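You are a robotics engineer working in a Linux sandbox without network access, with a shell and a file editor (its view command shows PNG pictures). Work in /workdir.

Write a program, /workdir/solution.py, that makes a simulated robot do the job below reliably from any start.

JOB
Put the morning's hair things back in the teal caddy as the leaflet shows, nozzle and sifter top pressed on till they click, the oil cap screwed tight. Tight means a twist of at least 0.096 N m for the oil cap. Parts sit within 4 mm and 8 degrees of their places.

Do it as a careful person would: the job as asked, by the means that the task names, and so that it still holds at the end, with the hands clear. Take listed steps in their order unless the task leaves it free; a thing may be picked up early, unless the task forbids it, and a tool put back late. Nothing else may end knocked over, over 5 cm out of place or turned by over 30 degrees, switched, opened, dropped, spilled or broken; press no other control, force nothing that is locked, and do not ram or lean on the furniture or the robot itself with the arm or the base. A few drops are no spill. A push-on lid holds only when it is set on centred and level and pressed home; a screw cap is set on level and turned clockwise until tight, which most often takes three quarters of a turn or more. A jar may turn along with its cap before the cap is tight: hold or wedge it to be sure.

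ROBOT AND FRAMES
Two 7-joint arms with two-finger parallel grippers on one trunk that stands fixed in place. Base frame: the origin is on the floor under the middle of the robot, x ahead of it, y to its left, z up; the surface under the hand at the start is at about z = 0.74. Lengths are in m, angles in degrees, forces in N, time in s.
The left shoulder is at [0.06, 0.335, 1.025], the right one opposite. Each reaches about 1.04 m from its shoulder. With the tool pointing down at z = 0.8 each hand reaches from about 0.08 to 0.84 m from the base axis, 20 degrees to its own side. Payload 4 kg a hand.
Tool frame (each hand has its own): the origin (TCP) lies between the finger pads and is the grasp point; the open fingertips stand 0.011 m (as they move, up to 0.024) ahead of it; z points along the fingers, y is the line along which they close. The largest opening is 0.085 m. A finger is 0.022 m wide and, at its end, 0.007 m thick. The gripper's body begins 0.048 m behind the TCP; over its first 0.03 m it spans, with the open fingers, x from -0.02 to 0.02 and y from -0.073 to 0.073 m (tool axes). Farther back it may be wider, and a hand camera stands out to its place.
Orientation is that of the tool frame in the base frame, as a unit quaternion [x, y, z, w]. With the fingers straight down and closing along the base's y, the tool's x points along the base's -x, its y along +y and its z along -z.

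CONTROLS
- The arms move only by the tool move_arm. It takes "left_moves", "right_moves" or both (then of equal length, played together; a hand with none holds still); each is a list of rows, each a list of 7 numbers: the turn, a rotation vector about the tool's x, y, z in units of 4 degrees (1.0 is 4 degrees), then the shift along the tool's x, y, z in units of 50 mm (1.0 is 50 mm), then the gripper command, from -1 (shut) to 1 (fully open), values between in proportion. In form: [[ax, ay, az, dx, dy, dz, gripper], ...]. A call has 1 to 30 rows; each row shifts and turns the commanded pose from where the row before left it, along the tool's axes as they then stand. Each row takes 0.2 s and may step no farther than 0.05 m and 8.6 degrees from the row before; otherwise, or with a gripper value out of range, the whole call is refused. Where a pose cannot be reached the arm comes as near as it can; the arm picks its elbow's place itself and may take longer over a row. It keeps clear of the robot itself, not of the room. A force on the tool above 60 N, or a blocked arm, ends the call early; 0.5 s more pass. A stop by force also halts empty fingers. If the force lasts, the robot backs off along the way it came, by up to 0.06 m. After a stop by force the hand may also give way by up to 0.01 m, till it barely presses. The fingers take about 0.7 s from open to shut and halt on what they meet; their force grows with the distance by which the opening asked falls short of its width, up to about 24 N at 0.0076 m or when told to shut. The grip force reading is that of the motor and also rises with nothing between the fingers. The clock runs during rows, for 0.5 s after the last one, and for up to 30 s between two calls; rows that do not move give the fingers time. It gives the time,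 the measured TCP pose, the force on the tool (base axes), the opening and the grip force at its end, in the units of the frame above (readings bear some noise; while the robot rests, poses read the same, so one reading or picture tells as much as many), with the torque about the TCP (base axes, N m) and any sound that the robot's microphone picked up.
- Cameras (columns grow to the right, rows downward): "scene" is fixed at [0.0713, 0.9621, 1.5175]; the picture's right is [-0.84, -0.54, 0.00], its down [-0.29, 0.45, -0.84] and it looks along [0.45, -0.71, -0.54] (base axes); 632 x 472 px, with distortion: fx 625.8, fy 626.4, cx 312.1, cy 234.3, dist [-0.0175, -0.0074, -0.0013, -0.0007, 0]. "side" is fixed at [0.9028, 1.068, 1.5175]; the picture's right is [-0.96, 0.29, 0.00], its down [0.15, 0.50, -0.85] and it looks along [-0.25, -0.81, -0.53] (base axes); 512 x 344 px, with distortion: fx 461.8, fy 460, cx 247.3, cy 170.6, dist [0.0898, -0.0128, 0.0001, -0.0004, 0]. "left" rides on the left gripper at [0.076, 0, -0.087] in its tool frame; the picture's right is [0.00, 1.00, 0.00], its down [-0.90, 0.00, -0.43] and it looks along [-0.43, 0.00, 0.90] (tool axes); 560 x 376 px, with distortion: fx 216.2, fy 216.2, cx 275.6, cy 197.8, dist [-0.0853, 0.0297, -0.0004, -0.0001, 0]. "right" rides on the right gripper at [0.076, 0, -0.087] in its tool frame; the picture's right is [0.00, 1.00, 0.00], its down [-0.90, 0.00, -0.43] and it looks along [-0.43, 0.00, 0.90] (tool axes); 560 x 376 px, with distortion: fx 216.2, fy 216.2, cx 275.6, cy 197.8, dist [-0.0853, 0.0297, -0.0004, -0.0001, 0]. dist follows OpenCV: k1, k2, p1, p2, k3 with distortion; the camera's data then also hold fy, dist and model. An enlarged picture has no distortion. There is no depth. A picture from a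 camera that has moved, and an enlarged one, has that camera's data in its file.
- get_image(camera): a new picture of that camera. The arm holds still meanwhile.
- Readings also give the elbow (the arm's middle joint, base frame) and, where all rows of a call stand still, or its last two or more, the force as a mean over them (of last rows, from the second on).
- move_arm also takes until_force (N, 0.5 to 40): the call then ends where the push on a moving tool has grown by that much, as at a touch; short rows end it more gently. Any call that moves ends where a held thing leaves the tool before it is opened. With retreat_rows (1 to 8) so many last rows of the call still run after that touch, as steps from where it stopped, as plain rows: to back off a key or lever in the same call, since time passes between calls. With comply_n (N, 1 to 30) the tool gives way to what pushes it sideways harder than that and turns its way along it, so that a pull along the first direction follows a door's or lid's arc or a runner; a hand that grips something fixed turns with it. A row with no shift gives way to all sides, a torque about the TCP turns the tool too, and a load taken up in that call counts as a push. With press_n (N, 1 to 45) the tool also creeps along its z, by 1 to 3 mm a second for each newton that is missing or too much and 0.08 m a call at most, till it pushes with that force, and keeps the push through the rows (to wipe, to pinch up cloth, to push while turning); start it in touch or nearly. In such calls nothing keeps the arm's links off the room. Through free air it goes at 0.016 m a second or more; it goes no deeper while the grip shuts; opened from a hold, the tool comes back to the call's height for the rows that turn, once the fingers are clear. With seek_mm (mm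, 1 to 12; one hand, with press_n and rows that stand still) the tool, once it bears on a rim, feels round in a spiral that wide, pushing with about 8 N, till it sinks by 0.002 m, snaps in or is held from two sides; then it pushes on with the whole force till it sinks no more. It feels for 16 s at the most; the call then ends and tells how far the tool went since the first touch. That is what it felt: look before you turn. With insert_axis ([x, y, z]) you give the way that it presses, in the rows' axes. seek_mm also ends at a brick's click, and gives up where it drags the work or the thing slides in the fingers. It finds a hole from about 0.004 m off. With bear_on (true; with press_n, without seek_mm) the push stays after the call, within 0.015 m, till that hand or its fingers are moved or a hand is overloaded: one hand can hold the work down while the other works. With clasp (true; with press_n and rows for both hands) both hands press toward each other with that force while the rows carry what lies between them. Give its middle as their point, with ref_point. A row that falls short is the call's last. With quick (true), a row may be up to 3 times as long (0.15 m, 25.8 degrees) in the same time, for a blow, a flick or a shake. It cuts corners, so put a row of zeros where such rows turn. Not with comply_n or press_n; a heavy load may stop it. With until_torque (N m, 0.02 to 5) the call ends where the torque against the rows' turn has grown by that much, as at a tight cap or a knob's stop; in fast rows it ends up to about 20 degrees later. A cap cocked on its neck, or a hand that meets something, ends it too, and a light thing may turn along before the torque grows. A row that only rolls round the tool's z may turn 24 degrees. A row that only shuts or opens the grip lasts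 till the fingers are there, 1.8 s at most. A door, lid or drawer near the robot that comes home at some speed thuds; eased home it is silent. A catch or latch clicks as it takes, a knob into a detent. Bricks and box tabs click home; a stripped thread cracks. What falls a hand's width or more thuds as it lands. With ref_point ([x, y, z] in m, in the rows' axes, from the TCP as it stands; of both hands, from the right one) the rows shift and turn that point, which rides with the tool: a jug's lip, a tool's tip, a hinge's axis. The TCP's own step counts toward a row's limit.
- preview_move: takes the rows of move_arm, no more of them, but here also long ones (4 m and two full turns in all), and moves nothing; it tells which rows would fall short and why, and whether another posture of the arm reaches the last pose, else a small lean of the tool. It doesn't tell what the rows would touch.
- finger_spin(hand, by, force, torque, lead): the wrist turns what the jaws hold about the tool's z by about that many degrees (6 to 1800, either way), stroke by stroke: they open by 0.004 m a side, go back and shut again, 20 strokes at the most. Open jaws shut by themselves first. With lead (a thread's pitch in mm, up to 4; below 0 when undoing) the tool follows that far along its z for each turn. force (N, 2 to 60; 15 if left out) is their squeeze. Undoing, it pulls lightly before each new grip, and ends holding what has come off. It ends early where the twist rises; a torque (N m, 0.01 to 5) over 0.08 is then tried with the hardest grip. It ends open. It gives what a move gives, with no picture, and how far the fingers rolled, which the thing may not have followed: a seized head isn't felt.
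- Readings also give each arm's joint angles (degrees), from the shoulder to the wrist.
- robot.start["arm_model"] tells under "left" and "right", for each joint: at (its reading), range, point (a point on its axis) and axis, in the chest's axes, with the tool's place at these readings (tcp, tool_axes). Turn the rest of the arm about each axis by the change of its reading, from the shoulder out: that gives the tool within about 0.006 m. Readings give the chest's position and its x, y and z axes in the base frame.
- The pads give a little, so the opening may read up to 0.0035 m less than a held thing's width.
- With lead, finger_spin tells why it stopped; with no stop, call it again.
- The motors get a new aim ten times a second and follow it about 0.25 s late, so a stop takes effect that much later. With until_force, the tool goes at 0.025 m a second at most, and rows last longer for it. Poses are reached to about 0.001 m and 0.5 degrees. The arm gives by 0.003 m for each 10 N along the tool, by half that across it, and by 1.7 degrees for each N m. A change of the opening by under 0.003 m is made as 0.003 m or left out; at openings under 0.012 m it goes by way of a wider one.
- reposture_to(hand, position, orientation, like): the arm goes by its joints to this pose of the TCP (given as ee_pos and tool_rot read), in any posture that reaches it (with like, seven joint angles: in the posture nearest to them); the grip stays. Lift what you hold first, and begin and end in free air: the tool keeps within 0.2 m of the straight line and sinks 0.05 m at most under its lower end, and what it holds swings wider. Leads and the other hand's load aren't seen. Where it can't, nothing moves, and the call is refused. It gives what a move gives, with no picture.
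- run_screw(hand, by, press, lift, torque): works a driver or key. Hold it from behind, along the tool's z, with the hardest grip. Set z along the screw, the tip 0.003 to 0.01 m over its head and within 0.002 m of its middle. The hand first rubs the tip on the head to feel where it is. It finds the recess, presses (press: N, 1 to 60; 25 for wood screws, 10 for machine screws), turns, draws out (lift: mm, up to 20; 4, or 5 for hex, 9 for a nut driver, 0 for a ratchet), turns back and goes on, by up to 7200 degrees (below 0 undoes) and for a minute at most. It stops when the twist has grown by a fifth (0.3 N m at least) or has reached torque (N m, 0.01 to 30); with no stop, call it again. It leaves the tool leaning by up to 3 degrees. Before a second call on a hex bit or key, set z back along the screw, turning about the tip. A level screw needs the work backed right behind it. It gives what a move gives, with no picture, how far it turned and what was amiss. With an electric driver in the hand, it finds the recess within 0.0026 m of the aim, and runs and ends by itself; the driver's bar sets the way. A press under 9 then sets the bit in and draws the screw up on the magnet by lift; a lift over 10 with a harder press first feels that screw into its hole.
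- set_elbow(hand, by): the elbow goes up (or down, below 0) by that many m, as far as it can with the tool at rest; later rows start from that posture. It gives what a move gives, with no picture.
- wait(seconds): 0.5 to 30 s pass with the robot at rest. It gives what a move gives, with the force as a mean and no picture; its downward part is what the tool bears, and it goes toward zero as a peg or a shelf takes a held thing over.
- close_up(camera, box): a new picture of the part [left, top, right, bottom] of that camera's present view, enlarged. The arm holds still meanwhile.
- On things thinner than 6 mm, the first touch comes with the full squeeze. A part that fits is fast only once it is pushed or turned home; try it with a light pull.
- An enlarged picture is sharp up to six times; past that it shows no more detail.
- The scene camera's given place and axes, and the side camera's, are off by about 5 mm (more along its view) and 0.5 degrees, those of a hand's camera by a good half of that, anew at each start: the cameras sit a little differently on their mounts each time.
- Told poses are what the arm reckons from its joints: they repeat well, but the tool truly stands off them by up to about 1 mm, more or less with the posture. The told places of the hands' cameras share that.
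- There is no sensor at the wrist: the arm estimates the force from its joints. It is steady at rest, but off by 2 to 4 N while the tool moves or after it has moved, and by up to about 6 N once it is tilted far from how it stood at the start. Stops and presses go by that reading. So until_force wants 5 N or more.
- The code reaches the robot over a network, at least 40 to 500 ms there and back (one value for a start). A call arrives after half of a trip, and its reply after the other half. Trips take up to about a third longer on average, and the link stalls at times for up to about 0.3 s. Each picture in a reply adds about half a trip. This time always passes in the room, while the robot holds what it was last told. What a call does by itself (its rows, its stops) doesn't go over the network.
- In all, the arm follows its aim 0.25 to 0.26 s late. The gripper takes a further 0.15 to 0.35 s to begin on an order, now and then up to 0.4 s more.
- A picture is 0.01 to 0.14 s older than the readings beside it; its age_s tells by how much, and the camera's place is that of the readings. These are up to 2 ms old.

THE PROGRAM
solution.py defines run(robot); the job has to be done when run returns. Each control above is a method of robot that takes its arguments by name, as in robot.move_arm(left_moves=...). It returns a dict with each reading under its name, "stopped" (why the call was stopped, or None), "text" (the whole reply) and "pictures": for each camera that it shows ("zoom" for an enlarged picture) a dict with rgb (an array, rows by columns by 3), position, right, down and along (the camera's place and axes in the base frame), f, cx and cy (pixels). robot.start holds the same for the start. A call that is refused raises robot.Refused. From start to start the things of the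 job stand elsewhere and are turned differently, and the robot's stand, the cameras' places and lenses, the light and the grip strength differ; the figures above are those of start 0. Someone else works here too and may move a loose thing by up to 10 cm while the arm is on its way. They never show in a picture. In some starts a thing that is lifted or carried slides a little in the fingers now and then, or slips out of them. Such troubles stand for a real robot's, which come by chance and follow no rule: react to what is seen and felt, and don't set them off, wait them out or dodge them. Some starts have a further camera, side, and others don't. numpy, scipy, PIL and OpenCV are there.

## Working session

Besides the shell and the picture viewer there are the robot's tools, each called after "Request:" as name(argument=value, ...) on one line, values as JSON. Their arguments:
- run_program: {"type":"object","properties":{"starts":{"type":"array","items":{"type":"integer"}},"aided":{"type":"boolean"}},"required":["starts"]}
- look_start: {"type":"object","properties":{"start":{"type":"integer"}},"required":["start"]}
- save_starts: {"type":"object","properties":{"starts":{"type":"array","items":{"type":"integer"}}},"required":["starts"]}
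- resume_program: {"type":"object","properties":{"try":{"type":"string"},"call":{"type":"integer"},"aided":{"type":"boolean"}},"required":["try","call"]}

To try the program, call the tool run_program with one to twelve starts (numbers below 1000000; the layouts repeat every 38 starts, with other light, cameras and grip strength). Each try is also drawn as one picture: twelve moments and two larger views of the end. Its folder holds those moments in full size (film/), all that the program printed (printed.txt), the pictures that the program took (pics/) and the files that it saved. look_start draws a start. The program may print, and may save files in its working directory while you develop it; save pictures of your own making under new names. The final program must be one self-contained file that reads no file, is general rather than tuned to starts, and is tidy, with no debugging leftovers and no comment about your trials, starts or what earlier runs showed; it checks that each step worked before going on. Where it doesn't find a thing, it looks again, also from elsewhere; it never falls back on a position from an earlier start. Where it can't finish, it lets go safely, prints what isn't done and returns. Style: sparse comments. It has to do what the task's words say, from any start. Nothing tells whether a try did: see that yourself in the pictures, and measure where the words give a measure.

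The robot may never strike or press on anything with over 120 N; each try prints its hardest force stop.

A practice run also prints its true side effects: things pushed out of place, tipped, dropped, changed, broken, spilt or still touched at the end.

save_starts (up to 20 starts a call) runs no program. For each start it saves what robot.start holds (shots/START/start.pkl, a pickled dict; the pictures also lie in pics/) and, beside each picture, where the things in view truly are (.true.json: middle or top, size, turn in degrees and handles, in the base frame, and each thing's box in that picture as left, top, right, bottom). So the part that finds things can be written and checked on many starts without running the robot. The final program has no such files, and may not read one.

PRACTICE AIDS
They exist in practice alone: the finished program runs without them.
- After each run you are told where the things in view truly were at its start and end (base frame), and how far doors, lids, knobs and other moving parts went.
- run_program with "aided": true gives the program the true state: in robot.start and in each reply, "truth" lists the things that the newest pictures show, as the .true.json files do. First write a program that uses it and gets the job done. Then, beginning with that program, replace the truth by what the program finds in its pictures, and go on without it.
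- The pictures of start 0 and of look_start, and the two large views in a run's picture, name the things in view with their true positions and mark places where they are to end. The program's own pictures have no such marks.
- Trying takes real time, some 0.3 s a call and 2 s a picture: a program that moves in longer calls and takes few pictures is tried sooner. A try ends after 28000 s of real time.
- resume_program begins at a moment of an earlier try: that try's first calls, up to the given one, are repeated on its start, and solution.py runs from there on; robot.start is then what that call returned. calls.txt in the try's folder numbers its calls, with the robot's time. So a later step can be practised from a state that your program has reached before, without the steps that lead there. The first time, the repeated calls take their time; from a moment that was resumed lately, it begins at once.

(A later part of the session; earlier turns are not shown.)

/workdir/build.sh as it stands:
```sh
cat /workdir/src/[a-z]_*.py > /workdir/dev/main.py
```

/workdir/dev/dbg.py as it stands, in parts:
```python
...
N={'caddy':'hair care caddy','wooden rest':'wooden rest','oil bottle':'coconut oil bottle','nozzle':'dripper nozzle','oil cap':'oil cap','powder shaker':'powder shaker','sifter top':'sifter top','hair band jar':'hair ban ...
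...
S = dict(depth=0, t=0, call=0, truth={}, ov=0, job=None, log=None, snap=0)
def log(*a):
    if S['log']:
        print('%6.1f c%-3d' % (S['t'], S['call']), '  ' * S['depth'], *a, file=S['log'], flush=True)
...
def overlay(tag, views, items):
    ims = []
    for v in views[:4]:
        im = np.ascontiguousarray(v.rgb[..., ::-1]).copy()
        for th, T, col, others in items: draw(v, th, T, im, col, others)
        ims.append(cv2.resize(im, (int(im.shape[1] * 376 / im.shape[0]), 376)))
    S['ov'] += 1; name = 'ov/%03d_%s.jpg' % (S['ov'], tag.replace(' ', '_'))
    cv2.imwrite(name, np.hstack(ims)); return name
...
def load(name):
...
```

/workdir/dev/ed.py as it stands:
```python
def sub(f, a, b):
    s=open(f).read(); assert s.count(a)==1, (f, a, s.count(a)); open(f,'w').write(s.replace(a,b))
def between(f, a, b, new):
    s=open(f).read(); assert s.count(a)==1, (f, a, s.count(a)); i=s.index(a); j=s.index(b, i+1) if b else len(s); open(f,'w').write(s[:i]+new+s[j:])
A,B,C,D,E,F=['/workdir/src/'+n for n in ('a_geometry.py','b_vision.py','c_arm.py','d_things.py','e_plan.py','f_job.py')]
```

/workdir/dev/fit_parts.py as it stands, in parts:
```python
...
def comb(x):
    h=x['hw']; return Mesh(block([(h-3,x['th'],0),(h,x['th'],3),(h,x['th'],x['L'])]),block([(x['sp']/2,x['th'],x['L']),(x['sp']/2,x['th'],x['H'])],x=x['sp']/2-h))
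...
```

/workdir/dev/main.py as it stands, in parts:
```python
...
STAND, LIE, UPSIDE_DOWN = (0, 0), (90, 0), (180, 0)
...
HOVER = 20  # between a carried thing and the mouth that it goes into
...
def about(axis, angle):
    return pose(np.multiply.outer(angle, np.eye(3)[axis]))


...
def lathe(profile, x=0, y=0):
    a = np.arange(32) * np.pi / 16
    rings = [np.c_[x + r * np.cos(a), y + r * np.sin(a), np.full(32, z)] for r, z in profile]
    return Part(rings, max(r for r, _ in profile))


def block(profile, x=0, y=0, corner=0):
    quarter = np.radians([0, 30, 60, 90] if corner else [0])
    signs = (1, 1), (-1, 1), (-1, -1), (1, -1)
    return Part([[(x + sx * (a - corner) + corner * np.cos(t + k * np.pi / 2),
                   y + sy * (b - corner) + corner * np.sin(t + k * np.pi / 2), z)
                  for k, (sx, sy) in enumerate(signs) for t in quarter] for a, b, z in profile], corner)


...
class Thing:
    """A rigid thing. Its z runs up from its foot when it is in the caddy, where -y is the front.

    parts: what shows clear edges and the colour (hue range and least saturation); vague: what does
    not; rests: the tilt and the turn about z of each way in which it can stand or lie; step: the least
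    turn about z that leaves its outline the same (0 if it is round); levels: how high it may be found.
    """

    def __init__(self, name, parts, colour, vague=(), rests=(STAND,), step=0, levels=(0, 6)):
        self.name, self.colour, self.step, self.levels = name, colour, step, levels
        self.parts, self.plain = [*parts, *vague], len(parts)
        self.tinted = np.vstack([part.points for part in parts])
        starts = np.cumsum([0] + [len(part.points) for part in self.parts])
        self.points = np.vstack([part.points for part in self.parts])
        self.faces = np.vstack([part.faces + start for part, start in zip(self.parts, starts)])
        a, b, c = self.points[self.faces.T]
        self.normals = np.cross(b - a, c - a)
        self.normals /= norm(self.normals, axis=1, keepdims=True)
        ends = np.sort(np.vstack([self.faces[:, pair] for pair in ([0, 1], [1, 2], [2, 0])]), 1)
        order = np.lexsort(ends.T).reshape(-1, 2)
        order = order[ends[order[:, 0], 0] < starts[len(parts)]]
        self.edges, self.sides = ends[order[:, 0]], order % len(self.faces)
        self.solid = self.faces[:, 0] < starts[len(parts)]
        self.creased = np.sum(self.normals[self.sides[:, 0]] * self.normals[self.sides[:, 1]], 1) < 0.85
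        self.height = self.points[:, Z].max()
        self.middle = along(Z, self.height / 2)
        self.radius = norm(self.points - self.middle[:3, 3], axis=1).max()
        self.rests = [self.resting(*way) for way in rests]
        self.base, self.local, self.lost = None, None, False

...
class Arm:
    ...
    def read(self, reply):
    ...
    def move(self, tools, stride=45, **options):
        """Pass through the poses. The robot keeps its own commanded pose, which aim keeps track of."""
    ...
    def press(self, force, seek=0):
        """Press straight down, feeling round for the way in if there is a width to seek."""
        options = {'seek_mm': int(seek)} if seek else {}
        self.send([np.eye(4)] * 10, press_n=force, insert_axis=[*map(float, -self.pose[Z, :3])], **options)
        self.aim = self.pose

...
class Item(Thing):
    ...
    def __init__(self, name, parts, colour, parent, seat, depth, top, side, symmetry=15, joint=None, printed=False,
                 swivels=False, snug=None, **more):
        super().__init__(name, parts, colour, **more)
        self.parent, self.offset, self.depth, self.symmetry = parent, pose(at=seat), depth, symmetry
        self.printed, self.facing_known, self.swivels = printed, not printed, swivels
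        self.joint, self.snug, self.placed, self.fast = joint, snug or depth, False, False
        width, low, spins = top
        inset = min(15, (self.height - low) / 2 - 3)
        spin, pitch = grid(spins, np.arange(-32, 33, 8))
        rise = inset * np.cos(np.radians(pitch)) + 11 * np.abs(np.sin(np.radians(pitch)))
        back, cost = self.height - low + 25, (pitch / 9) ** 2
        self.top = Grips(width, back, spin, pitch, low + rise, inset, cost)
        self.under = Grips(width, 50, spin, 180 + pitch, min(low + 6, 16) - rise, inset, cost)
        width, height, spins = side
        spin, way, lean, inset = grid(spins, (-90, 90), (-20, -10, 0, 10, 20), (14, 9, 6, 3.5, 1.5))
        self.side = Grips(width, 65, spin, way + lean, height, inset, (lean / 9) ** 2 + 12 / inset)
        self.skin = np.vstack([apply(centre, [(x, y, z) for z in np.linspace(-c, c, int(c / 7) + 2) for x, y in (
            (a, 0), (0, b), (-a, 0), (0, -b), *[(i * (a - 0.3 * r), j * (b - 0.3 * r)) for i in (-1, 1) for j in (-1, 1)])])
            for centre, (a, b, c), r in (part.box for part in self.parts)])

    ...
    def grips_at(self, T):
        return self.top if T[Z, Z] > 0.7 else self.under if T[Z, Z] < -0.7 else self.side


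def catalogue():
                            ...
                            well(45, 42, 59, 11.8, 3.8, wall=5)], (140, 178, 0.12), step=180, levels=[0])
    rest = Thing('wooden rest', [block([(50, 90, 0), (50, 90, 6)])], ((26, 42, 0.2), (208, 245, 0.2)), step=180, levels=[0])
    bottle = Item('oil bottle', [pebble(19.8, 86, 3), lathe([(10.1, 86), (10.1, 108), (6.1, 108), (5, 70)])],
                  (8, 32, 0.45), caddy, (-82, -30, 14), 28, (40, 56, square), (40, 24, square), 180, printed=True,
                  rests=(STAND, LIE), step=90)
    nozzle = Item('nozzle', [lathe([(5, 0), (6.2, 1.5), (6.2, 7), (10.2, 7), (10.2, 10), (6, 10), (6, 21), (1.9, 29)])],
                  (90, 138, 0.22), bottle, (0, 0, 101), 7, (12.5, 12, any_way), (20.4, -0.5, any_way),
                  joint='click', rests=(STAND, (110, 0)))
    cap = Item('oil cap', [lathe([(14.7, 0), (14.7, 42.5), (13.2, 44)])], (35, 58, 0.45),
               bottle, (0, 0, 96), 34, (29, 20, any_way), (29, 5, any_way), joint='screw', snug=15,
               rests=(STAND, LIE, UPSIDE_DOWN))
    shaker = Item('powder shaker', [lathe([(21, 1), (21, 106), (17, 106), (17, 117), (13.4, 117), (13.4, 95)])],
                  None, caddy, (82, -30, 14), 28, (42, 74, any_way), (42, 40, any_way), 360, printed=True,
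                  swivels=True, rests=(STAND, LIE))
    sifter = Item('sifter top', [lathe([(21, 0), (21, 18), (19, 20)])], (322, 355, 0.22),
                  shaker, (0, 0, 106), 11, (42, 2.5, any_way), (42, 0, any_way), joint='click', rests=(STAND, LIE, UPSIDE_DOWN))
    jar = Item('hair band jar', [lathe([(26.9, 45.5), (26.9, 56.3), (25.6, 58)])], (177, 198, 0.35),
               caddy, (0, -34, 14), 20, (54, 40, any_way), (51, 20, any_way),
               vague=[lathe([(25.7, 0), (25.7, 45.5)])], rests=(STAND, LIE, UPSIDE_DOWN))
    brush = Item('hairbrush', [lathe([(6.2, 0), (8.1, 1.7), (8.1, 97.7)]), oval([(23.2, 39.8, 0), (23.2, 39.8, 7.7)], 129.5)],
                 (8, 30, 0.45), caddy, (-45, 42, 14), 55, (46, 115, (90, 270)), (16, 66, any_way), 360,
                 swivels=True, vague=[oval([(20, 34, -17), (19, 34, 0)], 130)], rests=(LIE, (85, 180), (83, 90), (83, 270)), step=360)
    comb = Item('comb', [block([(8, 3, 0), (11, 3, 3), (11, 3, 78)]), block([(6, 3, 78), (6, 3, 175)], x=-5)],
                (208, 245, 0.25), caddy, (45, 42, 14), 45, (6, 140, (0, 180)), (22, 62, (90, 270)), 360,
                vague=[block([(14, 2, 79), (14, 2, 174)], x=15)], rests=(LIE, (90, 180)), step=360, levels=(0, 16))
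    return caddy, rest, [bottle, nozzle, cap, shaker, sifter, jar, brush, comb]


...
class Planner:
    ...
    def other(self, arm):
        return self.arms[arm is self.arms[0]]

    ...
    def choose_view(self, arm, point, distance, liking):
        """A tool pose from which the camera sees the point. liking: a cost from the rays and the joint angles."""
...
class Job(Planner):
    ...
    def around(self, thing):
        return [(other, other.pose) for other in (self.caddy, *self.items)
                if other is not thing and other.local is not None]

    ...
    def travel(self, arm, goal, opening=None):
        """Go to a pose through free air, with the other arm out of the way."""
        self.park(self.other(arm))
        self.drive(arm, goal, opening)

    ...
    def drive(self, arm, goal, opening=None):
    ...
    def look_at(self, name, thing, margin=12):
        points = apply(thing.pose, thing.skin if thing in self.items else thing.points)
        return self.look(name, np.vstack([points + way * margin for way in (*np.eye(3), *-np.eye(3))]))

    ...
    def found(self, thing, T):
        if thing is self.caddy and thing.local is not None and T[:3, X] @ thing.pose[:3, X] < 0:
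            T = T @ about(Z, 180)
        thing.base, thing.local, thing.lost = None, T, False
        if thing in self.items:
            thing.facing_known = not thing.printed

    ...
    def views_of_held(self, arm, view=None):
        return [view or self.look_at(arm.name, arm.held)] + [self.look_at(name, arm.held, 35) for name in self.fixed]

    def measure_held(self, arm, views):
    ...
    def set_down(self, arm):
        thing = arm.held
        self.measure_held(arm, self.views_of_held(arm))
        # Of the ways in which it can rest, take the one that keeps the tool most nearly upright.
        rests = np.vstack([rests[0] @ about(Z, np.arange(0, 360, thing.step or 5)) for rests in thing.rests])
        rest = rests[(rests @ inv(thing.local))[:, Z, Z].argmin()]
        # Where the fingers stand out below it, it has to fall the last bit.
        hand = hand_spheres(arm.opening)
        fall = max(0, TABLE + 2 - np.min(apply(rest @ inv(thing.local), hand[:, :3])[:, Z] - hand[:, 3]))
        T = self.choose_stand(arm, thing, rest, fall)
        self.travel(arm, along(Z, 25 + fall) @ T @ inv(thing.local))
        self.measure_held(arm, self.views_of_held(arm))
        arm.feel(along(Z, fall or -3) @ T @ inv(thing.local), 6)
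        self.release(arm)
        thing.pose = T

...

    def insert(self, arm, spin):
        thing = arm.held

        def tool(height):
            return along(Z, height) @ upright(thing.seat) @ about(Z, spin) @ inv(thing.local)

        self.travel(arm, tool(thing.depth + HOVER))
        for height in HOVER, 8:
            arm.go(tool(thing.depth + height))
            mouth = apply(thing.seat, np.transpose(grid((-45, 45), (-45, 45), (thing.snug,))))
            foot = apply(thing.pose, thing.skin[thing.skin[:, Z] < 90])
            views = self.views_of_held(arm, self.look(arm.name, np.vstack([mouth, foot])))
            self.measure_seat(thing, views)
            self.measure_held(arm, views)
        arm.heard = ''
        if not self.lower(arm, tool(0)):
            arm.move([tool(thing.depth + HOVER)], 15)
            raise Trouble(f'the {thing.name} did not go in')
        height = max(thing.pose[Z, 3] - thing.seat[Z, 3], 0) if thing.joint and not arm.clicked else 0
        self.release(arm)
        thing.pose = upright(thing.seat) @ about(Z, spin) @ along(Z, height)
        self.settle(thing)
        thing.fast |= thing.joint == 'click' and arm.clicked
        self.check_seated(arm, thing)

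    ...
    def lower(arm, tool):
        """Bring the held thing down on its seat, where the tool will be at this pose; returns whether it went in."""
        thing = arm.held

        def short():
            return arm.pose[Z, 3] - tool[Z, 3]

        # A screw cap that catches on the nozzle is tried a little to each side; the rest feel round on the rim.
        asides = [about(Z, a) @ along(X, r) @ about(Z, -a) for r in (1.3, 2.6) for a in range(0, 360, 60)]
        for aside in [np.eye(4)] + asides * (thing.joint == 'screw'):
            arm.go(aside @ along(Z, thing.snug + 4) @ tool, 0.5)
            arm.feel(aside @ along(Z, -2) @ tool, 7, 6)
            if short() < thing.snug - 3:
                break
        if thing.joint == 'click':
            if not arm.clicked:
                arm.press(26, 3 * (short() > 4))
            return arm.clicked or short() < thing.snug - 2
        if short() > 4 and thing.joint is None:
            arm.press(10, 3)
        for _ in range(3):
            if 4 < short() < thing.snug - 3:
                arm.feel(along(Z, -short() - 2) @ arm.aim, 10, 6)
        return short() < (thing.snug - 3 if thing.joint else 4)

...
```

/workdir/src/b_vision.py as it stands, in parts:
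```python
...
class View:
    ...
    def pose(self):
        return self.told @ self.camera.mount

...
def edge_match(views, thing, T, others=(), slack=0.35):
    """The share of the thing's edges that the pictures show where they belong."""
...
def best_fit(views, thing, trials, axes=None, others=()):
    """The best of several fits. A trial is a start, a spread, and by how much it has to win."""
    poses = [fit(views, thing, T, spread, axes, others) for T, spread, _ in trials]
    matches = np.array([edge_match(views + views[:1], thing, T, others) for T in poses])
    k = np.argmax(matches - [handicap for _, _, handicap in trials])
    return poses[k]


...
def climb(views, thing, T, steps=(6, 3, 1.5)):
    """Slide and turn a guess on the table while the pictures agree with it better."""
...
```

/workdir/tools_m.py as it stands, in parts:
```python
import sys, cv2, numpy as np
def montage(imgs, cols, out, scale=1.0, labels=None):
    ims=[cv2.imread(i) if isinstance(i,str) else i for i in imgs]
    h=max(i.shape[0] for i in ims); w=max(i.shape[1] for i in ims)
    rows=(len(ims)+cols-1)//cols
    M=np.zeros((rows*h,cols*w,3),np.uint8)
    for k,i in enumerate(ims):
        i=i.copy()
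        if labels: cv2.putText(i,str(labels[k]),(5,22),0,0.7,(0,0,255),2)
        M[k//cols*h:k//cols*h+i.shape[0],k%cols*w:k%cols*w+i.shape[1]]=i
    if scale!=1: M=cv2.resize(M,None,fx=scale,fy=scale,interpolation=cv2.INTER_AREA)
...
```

View /workdir/tmp/a.png

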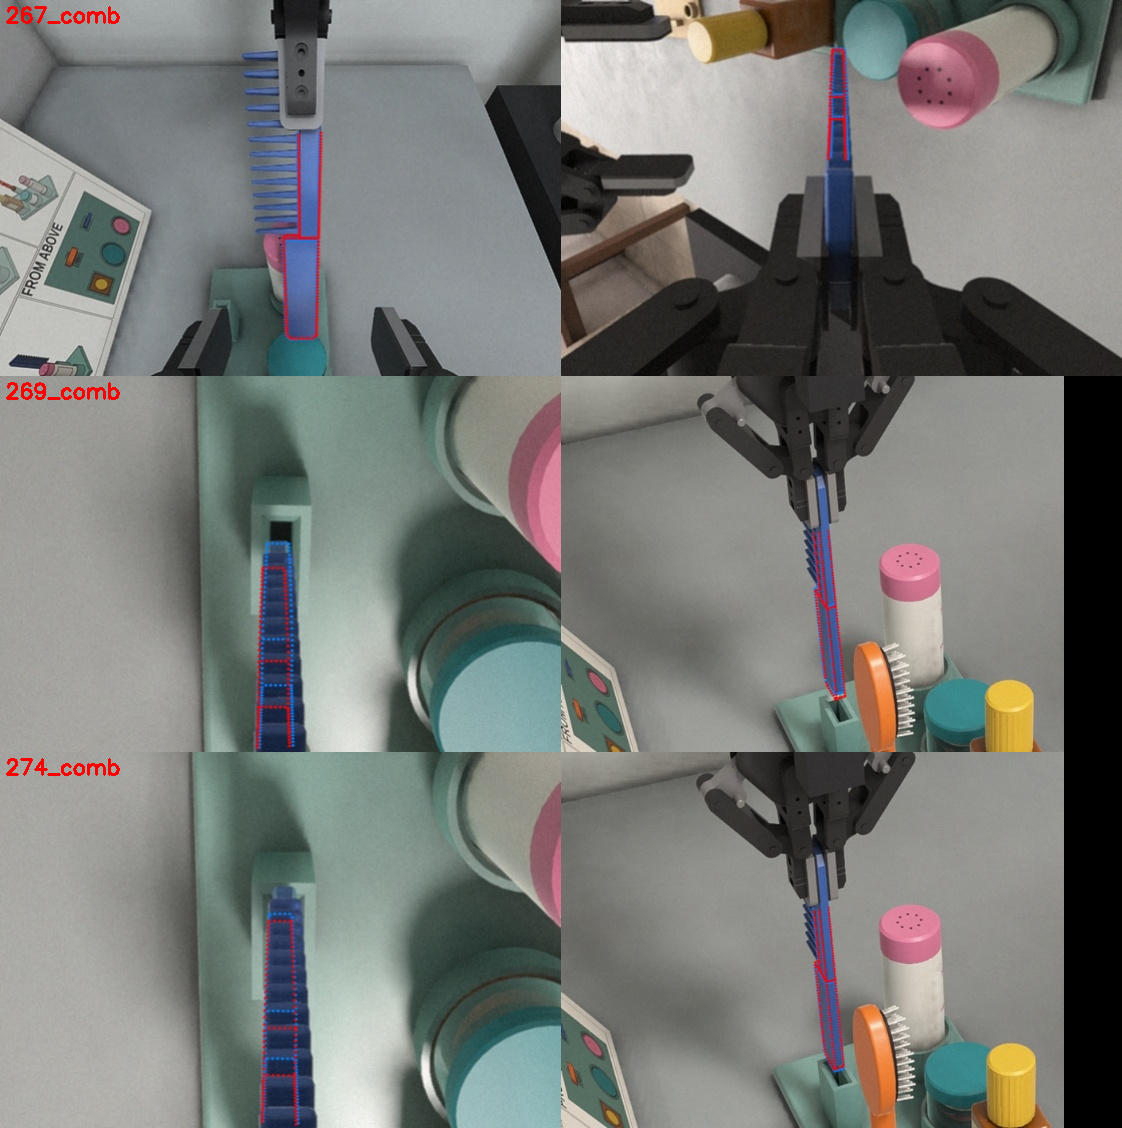

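```bash
cd /workdir && PYTHONPATH=dev:$PYTHONPATH python - <<'EOF'
from ed import *
sub(A,'''    parts: what shows clear edges and the colour (hue range and least saturation); vague: what does
    not; rests: the tilt and the turn about z of each way in which it can stand or lie; step: the least
    turn about z that leaves its outline the same (0 if it is round); levels: how high it may be found.
    """

    def __init__(self, name, parts, colour, vague=(), rests=(STAND,), step=0, levels=(0, 6)):''',
'''    parts: what shows clear edges and the colour (hue range and least saturation); vague: what does not,
    and is seen through unless it is opaque; rests: the tilt and the turn about z of each way in which it
    can stand or lie; step: the least turn about z that leaves its outline the same (0 if it is round);
    levels: how high over the table it may be found.
    """

    def __init__(self, name, parts, colour, vague=(), opaque=False, rests=(STAND,), step=0, levels=(0, 6)):''')
sub(A,"self.solid = self.faces[:, 0] < starts[len(parts)]","self.solid = (self.faces[:, 0] < starts[len(parts)]) | opaque")
sub(D,'''                vague=[block([(14, 2, 79), (14, 2, 174)], x=15)], rests=(LIE, (90, 180)), step=360, levels=(0, 16))
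''','''                vague=[block([(14, 2, 79), (14, 2, 174)], x=15)], opaque=True, rests=(LIE, (90, 180)), step=360,
                levels=(0, 16))
    # From this side the teeth hide the comb's foot from the hand's camera.
    comb.top.cost = comb.top.cost + 8 * (comb.top.spin == 180)
''')
sub(D,"self.joint, self.snug, self.placed, self.fast = joint, snug or depth, False, False",
 "self.joint, self.snug, self.placed, self.fast, self.misses = joint, snug or depth, False, False, 0")
sub(F,'''        return [view or self.look_at(arm.name, arm.held)] + [self.look_at(name, arm.held, 35) for name in self.fixed]
''','''        names = self.fixed + [self.other(arm).name] * int(self.other(arm).away > 60)
        return [view or self.look_at(arm.name, arm.held)] + [self.look_at(name, arm.held, 35) for name in names]
''')
sub(F,'''        self.travel(arm, tool(thing.depth + HOVER))
        for height in HOVER, 8:''','''        self.travel(arm, tool(thing.depth + HOVER))
        if thing.misses:
            self.bring_helper(arm)
        for height in HOVER, 8:''')
sub(F,'''            arm.move([tool(thing.depth + HOVER)], 15)
''','''            thing.misses += 1
            arm.move([tool(thing.depth + HOVER)], 15)
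''')
sub(F,'''    def insert(self, arm, spin):''','''    def bring_helper(self, arm):
        """Bring the free hand's camera to bear on the held thing's foot, from across the other camera's view."""
        helper, foot = self.other(arm), arm.held.pose[:3, 3]
        cost, tool = self.choose_view(helper, foot, 250, lambda rays, joints: 40 * (1 - np.abs(rays @ arm.pose[:3, Y])))
        if np.isfinite(cost):
            self.drive(helper, tool, 85)

    def insert(self, arm, spin):''')
sub(F,'''        thing = arm.held

        def short():''','''        thing, seek = arm.held, min(3 + 2 * arm.held.misses, 7)

        def short():''')
sub(F,"arm.press(26, 3 * (short() > 4))","arm.press(26, seek * (short() > 4))")
sub(F,"arm.press(10, 3)","arm.press(10, seek)")
EOF
sh build.sh; grep -n "sifter" runs/023_start72/log.txt | grep -E "DROP|= measure |= search|raised|= find_again|= pick|choose_pick|= set_down" | cut -c1-220 | head -40; cat runs/023_start72/printed.txt | head -20
```

```text
121:  59.9 c41       = search (View,View,View,View,View) cpu 1.5 [sifter top at [ 579.4 -177.2  750. ] err [ 1.4 -2.2  0. ] yaw_err 0.0 tilt 0.0/0 age 0]
968: 534.7 c366            choose_pick sifter top [ 579.4 -177.2  740. ] snap/096_choose_pick.pkl
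981: 541.7 c371            = measure None cpu 0.1 [sifter top at [ 578.8 -176.6  750.3] err [ 0.8 -1.6  0.3] yaw_err 0.0 tilt 0.0/0 age 0]
982: 541.7 c371            choose_pick sifter top [ 578.8 -176.6  740.3] snap/099_choose_pick.pkl
990: 544.4 c373            = measure None cpu 0.4 [sifter top at [ 578.8 -176.6  750.4] err [ 0.8 -1.6  0.4] yaw_err 0.0 tilt 0.1/0 age 0]
1009: 552.2 c381        = pick None cpu 2.8 [sifter top at [ 579.  -176.8  774.8] err [ 1.  -0.8 -0.2] yaw_err 0.0 tilt 0.5/0 age 0]
1016: 552.2 c382            DROP sifter top
1018: 559.2 c382            raised Trouble the sifter top slipped out of the fingers
1019: 559.2 c382          raised Trouble the sifter top slipped out of the fingers
1020: 559.2 c382        raised Trouble the sifter top slipped out of the fingers
1041: 564.9 c392          = search (View,View,View,View) cpu 0.4 [sifter top at [628.4 -96.5 750. ] err [ 2.4 -0.5  0. ] yaw_err 0.0 tilt 0.0/180 age 0]
1042: 564.9 c392        = find_again None cpu 1.3 [sifter top at [628.4 -96.5 750. ] err [ 2.4 -0.5  0. ] yaw_err 0.0 tilt 0.0/180 age 0]
1047: 564.9 c392            choose_pick sifter top [628.4 -96.5 740. ] snap/103_choose_pick.pkl
1058: 571.0 c396            = measure None cpu 0.2 [sifter top at [626.9 -96.5 751.4] err [ 0.9 -0.5  1.4] yaw_err 0.0 tilt 0.1/180 age 0]
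1059: 571.0 c396            choose_pick sifter top [626.9 -96.4 741.4] snap/106_choose_pick.pkl
1067: 574.4 c398            = measure None cpu 0.3 [sifter top at [626.9 -97.1 752.1] err [ 0.9 -1.1  2.1] yaw_err 0.0 tilt 0.1/180 age 0]
1086: 582.4 c406        = pick None cpu 2.9 [sifter top at [626.7 -97.2 777.5] err [ 0.7 -1.2  2.5] yaw_err 0.0 tilt 0.5/180 age 0]
1124: 612.7 c418          raised Trouble the sifter top did not go in
1125: 612.7 c418        raised Trouble the sifter top did not go in
1175: 645.3 c437          raised Trouble the sifter top did not go in
1176: 645.3 c437        raised Trouble the sifter top did not go in
1226: 677.9 c456          raised Trouble the sifter top did not go in
1227: 677.9 c456        raised Trouble the sifter top did not go in
1277: 710.3 c475          raised Trouble the sifter top did not go in
1278: 710.3 c475        raised Trouble the sifter top did not go in
1328: 742.5 c494          raised Trouble the sifter top did not go in
1329: 742.5 c494        raised Trouble the sifter top did not go in
1379: 774.6 c513          raised Trouble the sifter top did not go in
1380: 774.6 c513        raised Trouble the sifter top did not go in
1429: 805.2 c531          raised Trouble the sifter top did not go in
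1430: 805.2 c531        raised Trouble the sifter top did not go in
1480: 837.5 c550          raised Trouble the sifter top did not go in
1481: 837.5 c550        raised Trouble the sifter top did not go in
1529: 867.6 c567          raised Trouble the sifter top did not go in
1530: 867.6 c567        raised Trouble the sifter top did not go in
1531: 867.6 c567      raised Trouble the sifter top could not be put back
1532: 867.6 c567    raised Trouble the sifter top could not be put back
[drop nozzle at [789. 258. 803.]]
Trouble: the nozzle slipped out of the fingers.
Trouble: the powder shaker slipped out of the fingers.
[drop sifter top at [638. -57. 947.]]
Trouble: the sifter top slipped out of the fingers.
Trouble: the sifter top did not go in.
Trouble: the sifter top did not go in.
Trouble: the sifter top did not go in.
Trouble: the sifter top did not go in.
Trouble: the sifter top did not go in.
Trouble: the sifter top did not go in.
Trouble: the sifter top did not go in.
Trouble: the sifter top did not go in.
Trouble: the sifter top did not go in.
Giving up: the sifter top could not be put back.
Not done: sifter top, hair band jar, hairbrush, comb.
ERR bottle 1.1/-2, cap 1.1, shaker 0.4/4, top 226.9/t180, jar 270.2, hairbrush 352.2/29/t90, comb 398.5/37/t90
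sim 889 s, real 1536 s, calls 582
```

```bash
cd /workdir && sed -n '1047,1068p' runs/023_start72/log.txt | grep -E "fit|measure" | cut -c1-200; sed -n '968,990p' runs/023_start72/log.txt | grep -E "fit|measure" | cut -c1-200
```

```text
 571.0 c396            measure sifter top (View) snap/105_measure.pkl
 571.0 c396              fit sifter top moved [-0.1 -1.4  1.4] [ 0.1 -0.  -0. ] match [0.8] ov/145_sifter_top.jpg
 571.0 c396              fit sifter top moved [ 0.  -2.   2.2] [0.1 0.  0. ] match [0.81] ov/146_sifter_top.jpg
 571.0 c396            = measure None cpu 0.2 [sifter top at [626.9 -96.5 751.4] err [ 0.9 -0.5  1.4] yaw_err 0.0 tilt 0.1/180 age 0]
 574.4 c398            measure sifter top (View,View) snap/107_measure.pkl
 574.4 c398              fit sifter top moved [ 0.  -0.6  0.7] [ 0. -0.  0.] match [0.81, 0.86] ov/147_sifter_top.jpg
 574.4 c398              fit sifter top moved [ 0.  -0.7  0.8] [-0.  -0.1  0. ] match [0.81, 0.86] ov/148_sifter_top.jpg
 574.4 c398            = measure None cpu 0.3 [sifter top at [626.9 -97.1 752.1] err [ 0.9 -1.1  2.1] yaw_err 0.0 tilt 0.1/180 age 0]
 541.7 c371            measure sifter top (View) snap/098_measure.pkl
 541.7 c371              fit sifter top moved [-0.6  0.6  0.3] [ 0. -0. -0.] match [0.9] ov/137_sifter_top.jpg
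 541.7 c371              fit sifter top moved [-0.5  0.6  0.4] [ 0.  -0.6 -0. ] match [0.9] ov/138_sifter_top.jpg
 541.7 c371            = measure None cpu 0.1 [sifter top at [ 578.8 -176.6  750.3] err [ 0.8 -1.6  0.3] yaw_err 0.0 tilt 0.0/0 age 0]
 544.4 c373            measure sifter top (View,View) snap/100_measure.pkl
 544.4 c373              fit sifter top moved [-0.  -0.   0.2] [-0.  -0.1 -0. ] match [0.9, 0.94] ov/139_sifter_top.jpg
 544.4 c373              fit sifter top moved [ 0.  -0.   0.2] [-0.1 -0.4 -0. ] match [0.9, 0.94] ov/140_sifter_top.jpg
 544.4 c373            = measure None cpu 0.4 [sifter top at [ 578.8 -176.6  750.4] err [ 0.8 -1.6  0.4] yaw_err 0.0 tilt 0.1/0 age 0]
```

```bash
cd /workdir && cat > /tmp/v.py <<'EOF'
import sys; sys.path[:0]=['/workdir/dev']
from dbg import *
ims=[]
for f in sys.argv[1:]:
    job,a=load(f)
    ims.append(np.hstack([cv2.resize(v.rgb[...,::-1],(560,376)) for v in (a[1]*2)[:2]]))
cv2.imwrite('/workdir/tmp/a.png',np.vstack(ims))
EOF
python /tmp/v.py runs/023_start72/snap/100_measure.pkl runs/023_start72/snap/107_measure.pkl; grep -l "oil cap.*/180 age\|band jar.*/180 age" runs/*/log.txt
```

```text
(no output)
```

View /workdir/tmp/a.png

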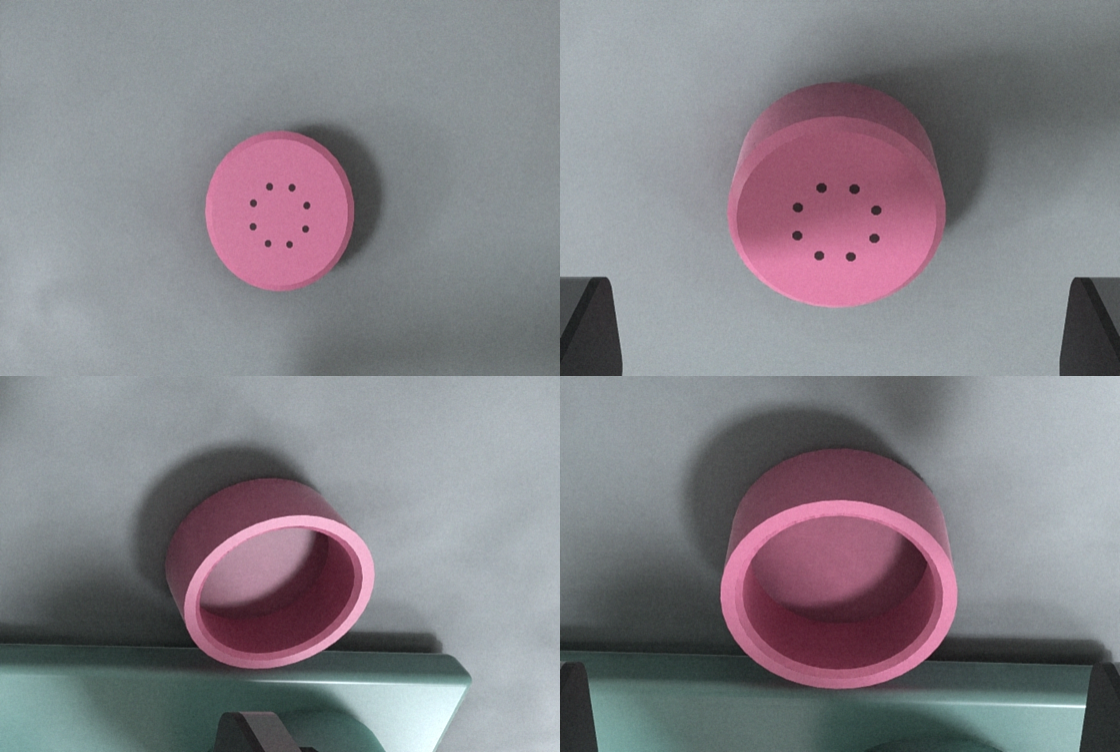

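```bash
cd /workdir && grep -E "= measure None.*oil cap.*/(8|9)[0-9] age" runs/*/log.txt | cut -c1-200 | head; grep -B4 -E "= measure None.*oil cap.*/(8|9)[0-9] age" runs/*/log.txt | grep "measure oil cap" | cut -c1-200 | head
```

```text
runs/017_start5/log.txt: 426.5 c214            = measure None cpu 0.1 [oil cap at [ 517.7 -107.1  757.2] err [-1.3  1.9 -2.8] yaw_err 0.0 tilt 86.9/90 age 0]
runs/017_start5/log.txt: 431.9 c216            = measure None cpu 0.2 [oil cap at [ 518.4 -109.8  761.2] err [-0.6 -0.8  1.2] yaw_err 0.0 tilt 89.7/90 age 0]
runs/023_start65/log.txt: 379.4 c208            = measure None cpu 0.3 [oil cap at [614.2  90.6 755.5] err [ 1.2 -1.4  1.5] yaw_err 0.0 tilt 89.9/90 age 0]
runs/023_start65/log.txt: 384.9 c210            = measure None cpu 0.4 [oil cap at [614.3  91.1 755.3] err [ 1.3 -0.9  1.3] yaw_err 0.0 tilt 90.0/90 age 0]
runs/017_start5/log.txt- 426.5 c214            measure oil cap (View) snap/068_measure.pkl
runs/017_start5/log.txt- 431.9 c216            measure oil cap (View,View) snap/070_measure.pkl
runs/023_start65/log.txt- 379.4 c208            measure oil cap (View) snap/062_measure.pkl
runs/023_start65/log.txt- 384.9 c210            measure oil cap (View,View) snap/064_measure.pkl
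```

```bash
cd /workdir && python /tmp/v.py runs/017_start5/snap/070_measure.pkl runs/023_start65/snap/064_measure.pkl
```

```text
(no output)
```

View /workdir/tmp/a.png

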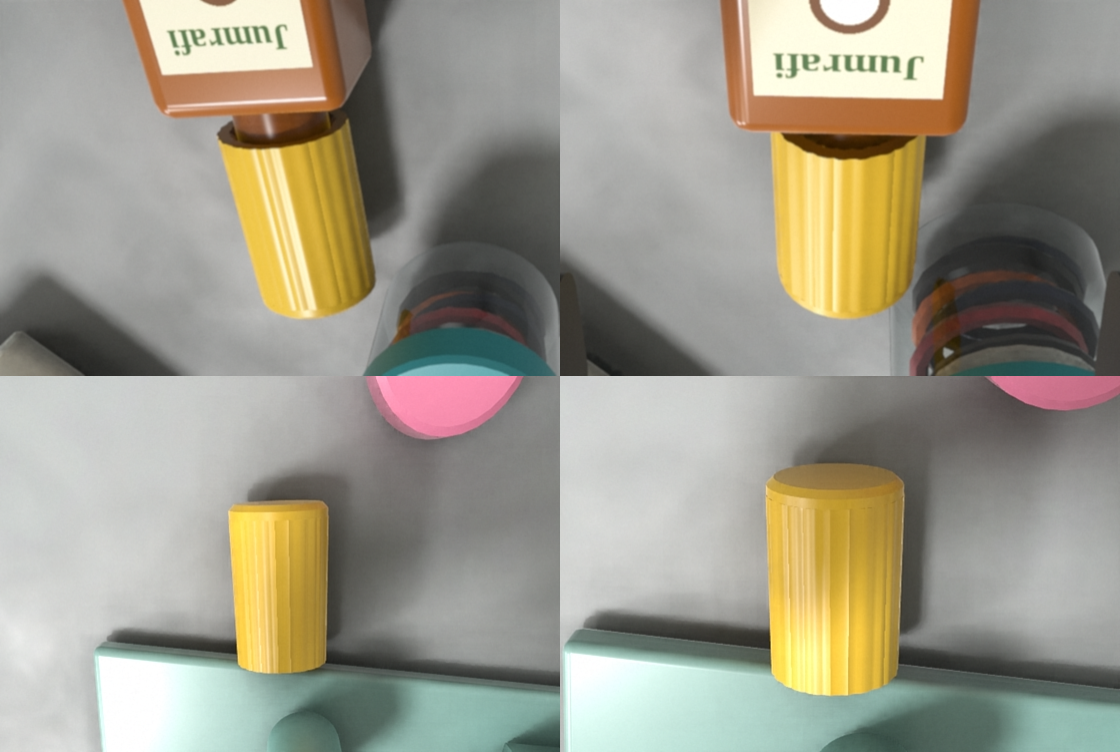

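```bash
cd /workdir && PYTHONPATH=dev:$PYTHONPATH python - <<'EOF'
from ed import *
sub(D,"lathe([(14.7, 0), (14.7, 42.5), (13.2, 44)])","lathe([(11.3, 40), (11.3, 0), (14.7, 0), (14.7, 42.5), (13.2, 44)])")
sub(D,"lathe([(21, 0), (21, 18), (19, 20)])","lathe([(17, 17), (17, 1), (18, 0), (21, 0), (21, 18), (19, 20)])")
EOF
sh build.sh; cat > /tmp/f.py <<'EOF'
import sys; sys.path[:0]=['/workdir/dev']
from dbg import *
import glob,re
fs=[]
for lg in sorted(glob.glob('runs/02[023]*/log.txt')):
    for m in re.finditer(r'measure (oil cap|sifter top) \(.*?\) (snap/\S+)',open(lg).read()): fs.append(lg[:-7]+m[2])
R=[]
for f in fs:
    job,(th,views)=load(f); others=job.around(th)
    T=climb(views,th,th.pose)[1]; out=[]
    for T in T, T@th.middle@about(X,180)@inv(th.middle):
        turn=3*(th.grips_at(T) is th.side)+0.01
        T=best_fit(views,th,[(T,(3,3,.4,.15,.15,turn),0),(T,(3,3,3,3,3,turn),.1)],pose(at=(T@th.middle)[:3,3]),others)
        out.append([edge_match([v],th,T,others) for v in views])
    d=np.mean(out[1])-np.mean(out[0]); tilt=S['truth'][N[th.name]]['tilt']
    R.append((th.name,d))
    if d>-0.12 or tilt>20: print(f[5:],th.name,tilt,np.round(out,2).tolist(),'%.2f'%d)
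for n in 'oil cap','sifter top': print(n,np.sort([d for k,d in R if k==n]).round(2).tolist())
EOF
time python /tmp/f.py
```

```text
022_start48/snap/040_measure.pkl oil cap 0 [[0.25, 0.95], [0.62, 0.58]] 0.00
023_start65/snap/062_measure.pkl oil cap 90 [[0.96], [0.74]] -0.22
023_start65/snap/064_measure.pkl oil cap 90 [[0.71, 0.98], [0.62, 0.65]] -0.21
023_start72/snap/105_measure.pkl sifter top 180 [[0.8], [0.84]] 0.04
023_start72/snap/107_measure.pkl sifter top 180 [[0.81, 0.86], [0.87, 0.87]] 0.03
oil cap [-0.6, -0.57, -0.56, -0.56, -0.56, -0.55, -0.55, -0.55, -0.54, -0.53, -0.53, -0.53, -0.52, -0.52, -0.52, -0.47, -0.46, -0.44, -0.43, -0.42, -0.39, -0.38, -0.38, -0.37, -0.36, -0.36, -0.36, -0.35, -0.35, -0.34, -0.34, -0.34, -0.33, -0.33, -0.33, -0.33, -0.32, -0.31, -0.31, -0.3, -0.3, -0.29, -0.29, -0.28, -0.27, -0.27, -0.27, -0.27, -0.27, -0.27, -0.26, -0.26, -0.25, -0.23, -0.22, -0.22, -0.22, -0.21, -0.19, -0.16, -0.15, 0.0]
sifter top [-0.69, -0.68, -0.68, -0.66, -0.66, -0.64, -0.63, -0.62, -0.61, -0.61, -0.61, -0.61, -0.61, -0.6, -0.6, -0.6, -0.59, -0.58, -0.58, -0.57, -0.56, -0.55, -0.55, -0.55, -0.55, -0.54, -0.54, -0.54, -0.54, -0.54, -0.54, -0.53, -0.53, -0.53, -0.53, -0.52, -0.52, -0.52, -0.51, -0.51, -0.5, -0.5, -0.49, -0.49, -0.48, -0.48, -0.48, -0.47, -0.47, -0.45, -0.45, -0.43, -0.42, -0.4, -0.37, -0.36, -0.33, -0.21, 0.03, 0.04]
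real	1m6.827s
user	2m0.479s
sys	0m0.725s
```

```bash
cd /workdir && cat > /tmp/g.py <<'EOF'
import sys; sys.path[:0]=['/workdir/dev']
from dbg import *
job,(th,views)=load('runs/023_start72/snap/107_measure.pkl'); others=job.around(th)
T0=th.pose@th.middle@about(X,180)@inv(th.middle)
def sc(p):
    r,c,d,f,o=p
    t=Thing('s',[lathe([(r,f),(r,d),(c,0),(o,0),(21,18),(19,20)])],th.colour)
    T=best_fit(views,t,[(T0,(3,3,3,3,3,.01),0)],pose(at=(T0@th.middle)[:3,3]),others)
    return np.mean([edge_match([v],t,T,others,slack=.25) for v in views]),t,T
p=np.array([17,18,1,17,21.]); b=sc(p)[0]
for it in range(2):
  for k,st in enumerate((.3,.3,.5,1,.3)):
    for w in (-1,1):
        while True:
            q=p.copy(); q[k]+=w*st; s=sc(q)[0]
            if s>b: b,p=s,q
            else: break
print(p,b); _,t,T=sc(p)
os.makedirs('ov',exist_ok=True); n=overlay('x',views,[(t,T,(0,255,0),others)]); os.system(f'python tools_m.py tmp/a.png 1 1.0 {n}; rm -r ov')
EOF
python /tmp/g.py
```

```text
[17.3 17.7  1.  15.  21. ] 0.79279214929981
```

View /workdir/tmp/a.png

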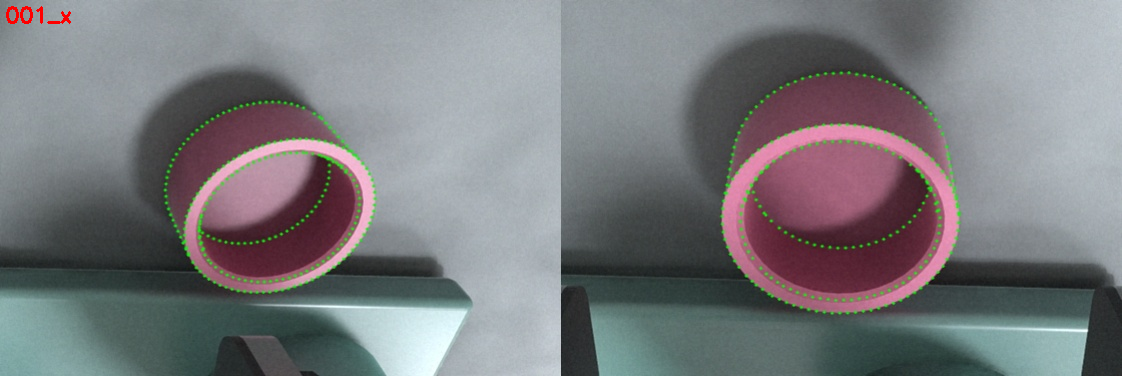

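```bash
cd /workdir && PYTHONPATH=dev:$PYTHONPATH python - <<'EOF'
from ed import *
sub(D,"[(11.3, 40), (11.3, 0), ","[(0.1, 12), (11.3, 0), ")
sub(D,"[(17, 17), (17, 1), (18, 0), ","[(0.1, 17), (17.9, 0), ")
EOF
sh build.sh; python /tmp/f.py
```

```text
020_start28/snap/040_measure.pkl oil cap 0 [[0.67, 0.81], [0.56, 0.68]] -0.12
022_start45/snap/071_measure.pkl sifter top 0 [[0.98, 0.0], [0.75, 0.0]] -0.11
023_start65/snap/062_measure.pkl oil cap 90 [[0.96], [0.73]] -0.22
023_start65/snap/064_measure.pkl oil cap 90 [[0.71, 0.98], [0.63, 0.64]] -0.21
023_start72/snap/105_measure.pkl sifter top 180 [[0.8], [0.81]] 0.01
023_start72/snap/107_measure.pkl sifter top 180 [[0.81, 0.86], [0.81, 0.88]] 0.01
023_start75/snap/035_measure.pkl oil cap 0 [[0.75, 0.83], [0.67, 0.7]] -0.10
oil cap [-0.44, -0.44, -0.44, -0.43, -0.42, -0.42, -0.42, -0.41, -0.41, -0.41, -0.41, -0.4, -0.4, -0.4, -0.39, -0.36, -0.35, -0.34, -0.33, -0.32, -0.31, -0.3, -0.28, -0.28, -0.28, -0.28, -0.28, -0.28, -0.27, -0.27, -0.27, -0.27, -0.27, -0.26, -0.26, -0.25, -0.25, -0.25, -0.24, -0.24, -0.24, -0.23, -0.23, -0.22, -0.22, -0.22, -0.21, -0.21, -0.2, -0.2, -0.2, -0.2, -0.2, -0.19, -0.19, -0.19, -0.18, -0.17, -0.15, -0.12, -0.12, -0.1]
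sifter top [-0.44, -0.42, -0.39, -0.39, -0.39, -0.39, -0.39, -0.37, -0.37, -0.36, -0.36, -0.36, -0.36, -0.36, -0.36, -0.35, -0.35, -0.34, -0.34, -0.34, -0.33, -0.33, -0.33, -0.32, -0.32, -0.32, -0.32, -0.32, -0.32, -0.31, -0.31, -0.31, -0.31, -0.31, -0.31, -0.31, -0.3, -0.3, -0.3, -0.3, -0.3, -0.3, -0.29, -0.29, -0.28, -0.28, -0.27, -0.26, -0.26, -0.26, -0.25, -0.23, -0.23, -0.2, -0.2, -0.18, -0.12, -0.11, 0.01, 0.01]
```

```bash
cd /workdir && PYTHONPATH=dev:$PYTHONPATH python - <<'EOF'
from ed import *
sub(D,"[(0.1, 12), (11.3, 0), ","[(11.3, 40), (11.3, 0), ")
sub(D,"[(0.1, 17), (17.9, 0), ","[(17, 17), (17, 1), (18, 0), ")
EOF
sh build.sh; cat /tmp/c.py; for s in 69 73 74 64; do echo == $s; grep -E "choose_pick|raised" runs/023_start$s/log.txt | tail -8 | cut -c1-170; done
```

```text
import sys; sys.path[:0]=['/workdir/dev']
import dbg, glob
from dbg import *
for f in sys.argv[1:]:
    job,a=load(f); th=a[0]; T=th.pose; print(f, dbg.err(th), T[2,:3].round(3).tolist())
    g=th.grips_at(T); tools=T@g.poses
    for arm in job.arms:
        print(arm.name,'place',job.rate_place(arm,th).min(),'pick',job.rate_pick(arm,th,T).min())
        j=arm.natural(tools); st=arm.strain(j)
        gap,h=(v.min(-1) for v in job.room(arm,*arm.spheres(np.nan_to_num(j),g.width+16,tools,False),(th,job.other(arm))))
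        for k in np.flatnonzero((tools[:,2,2]<-0.95)): print('   ',g.spin[k],g.pitch[k],'strain %.1f gap %.1f h %.1f'%(st[k],gap[k],h[k]),j[k].round())
== 69
 337.4 c200        raised Trouble neither hand can get at the nozzle
 340.2 c202            choose_pick nozzle [487.3 -99.4 753. ] snap/058_choose_pick.pkl
 340.2 c202            = choose_pick (inf,left,Grips,[-9.3  0.  -3.9]) cpu 0.4
 340.2 c202            raised Trouble neither hand can get at the nozzle
 340.2 c202          raised Trouble neither hand can get at the nozzle
 340.2 c202        raised Trouble neither hand can get at the nozzle
 340.2 c202      raised Trouble the nozzle could not be put back
 340.2 c202    raised Trouble the nozzle could not be put back
== 73
 607.2 c444        raised Trouble neither hand can get at the comb
 609.1 c446            choose_pick comb [558.9 382.6 743. ] snap/138_choose_pick.pkl
 609.1 c446            = choose_pick (inf,left,Grips,[-0.  -9.2 58.7]) cpu 0.1
 609.1 c446            raised Trouble neither hand can get at the comb
 609.1 c446          raised Trouble neither hand can get at the comb
 609.1 c446        raised Trouble neither hand can get at the comb
 609.1 c446      raised Trouble the comb could not be put back
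 609.1 c446    raised Trouble the comb could not be put back
== 74
 337.0 c198        raised Trouble neither hand can get at the oil cap
 339.6 c200            choose_pick oil cap [ 575.7 -113.1  754.7] snap/059_choose_pick.pkl
 339.6 c200            = choose_pick (inf,left,Grips,[-8.8  0.   1.8]) cpu 0.5
 339.6 c200            raised Trouble neither hand can get at the oil cap
 339.6 c200          raised Trouble neither hand can get at the oil cap
 339.6 c200        raised Trouble neither hand can get at the oil cap
 339.6 c200      raised Trouble the oil cap could not be put back
 339.6 c200    raised Trouble the oil cap could not be put back
== 64
 840.0 c470            = choose_pick (-2.69,left,Grips,[ -0. -15.  66.]) cpu 0.5
 842.3 c474            choose_pick hairbrush [488.6 624.6 748.7] snap/157_choose_pick.pkl
 842.3 c474            = choose_pick (-2.66,left,Grips,[ -0. -15.  66.]) cpu 0.3
 855.9 c479            raised Trouble the fingers met something on their way to the hairbrush
 855.9 c479          raised Trouble the fingers met something on their way to the hairbrush
 855.9 c479        raised Trouble the fingers met something on their way to the hairbrush
 855.9 c479      raised Trouble the hairbrush could not be put back
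 855.9 c479    raised Trouble the hairbrush could not be put back
```

```bash
cd /workdir && for s in 69 73 74; do f=$(grep -E "fit (nozzle|comb|oil cap)" runs/023_start$s/log.txt | tail -1 | grep -o "ov/.*jpg"); echo runs/023_start$s/$f; done > /tmp/l; cat /tmp/l; python tools_m.py tmp/a.png 3 0.8 $(cat /tmp/l)
```

```text
runs/023_start69/ov/124_nozzle.jpg
runs/023_start73/ov/201_comb.jpg
runs/023_start74/ov/083_oil_cap.jpg
```

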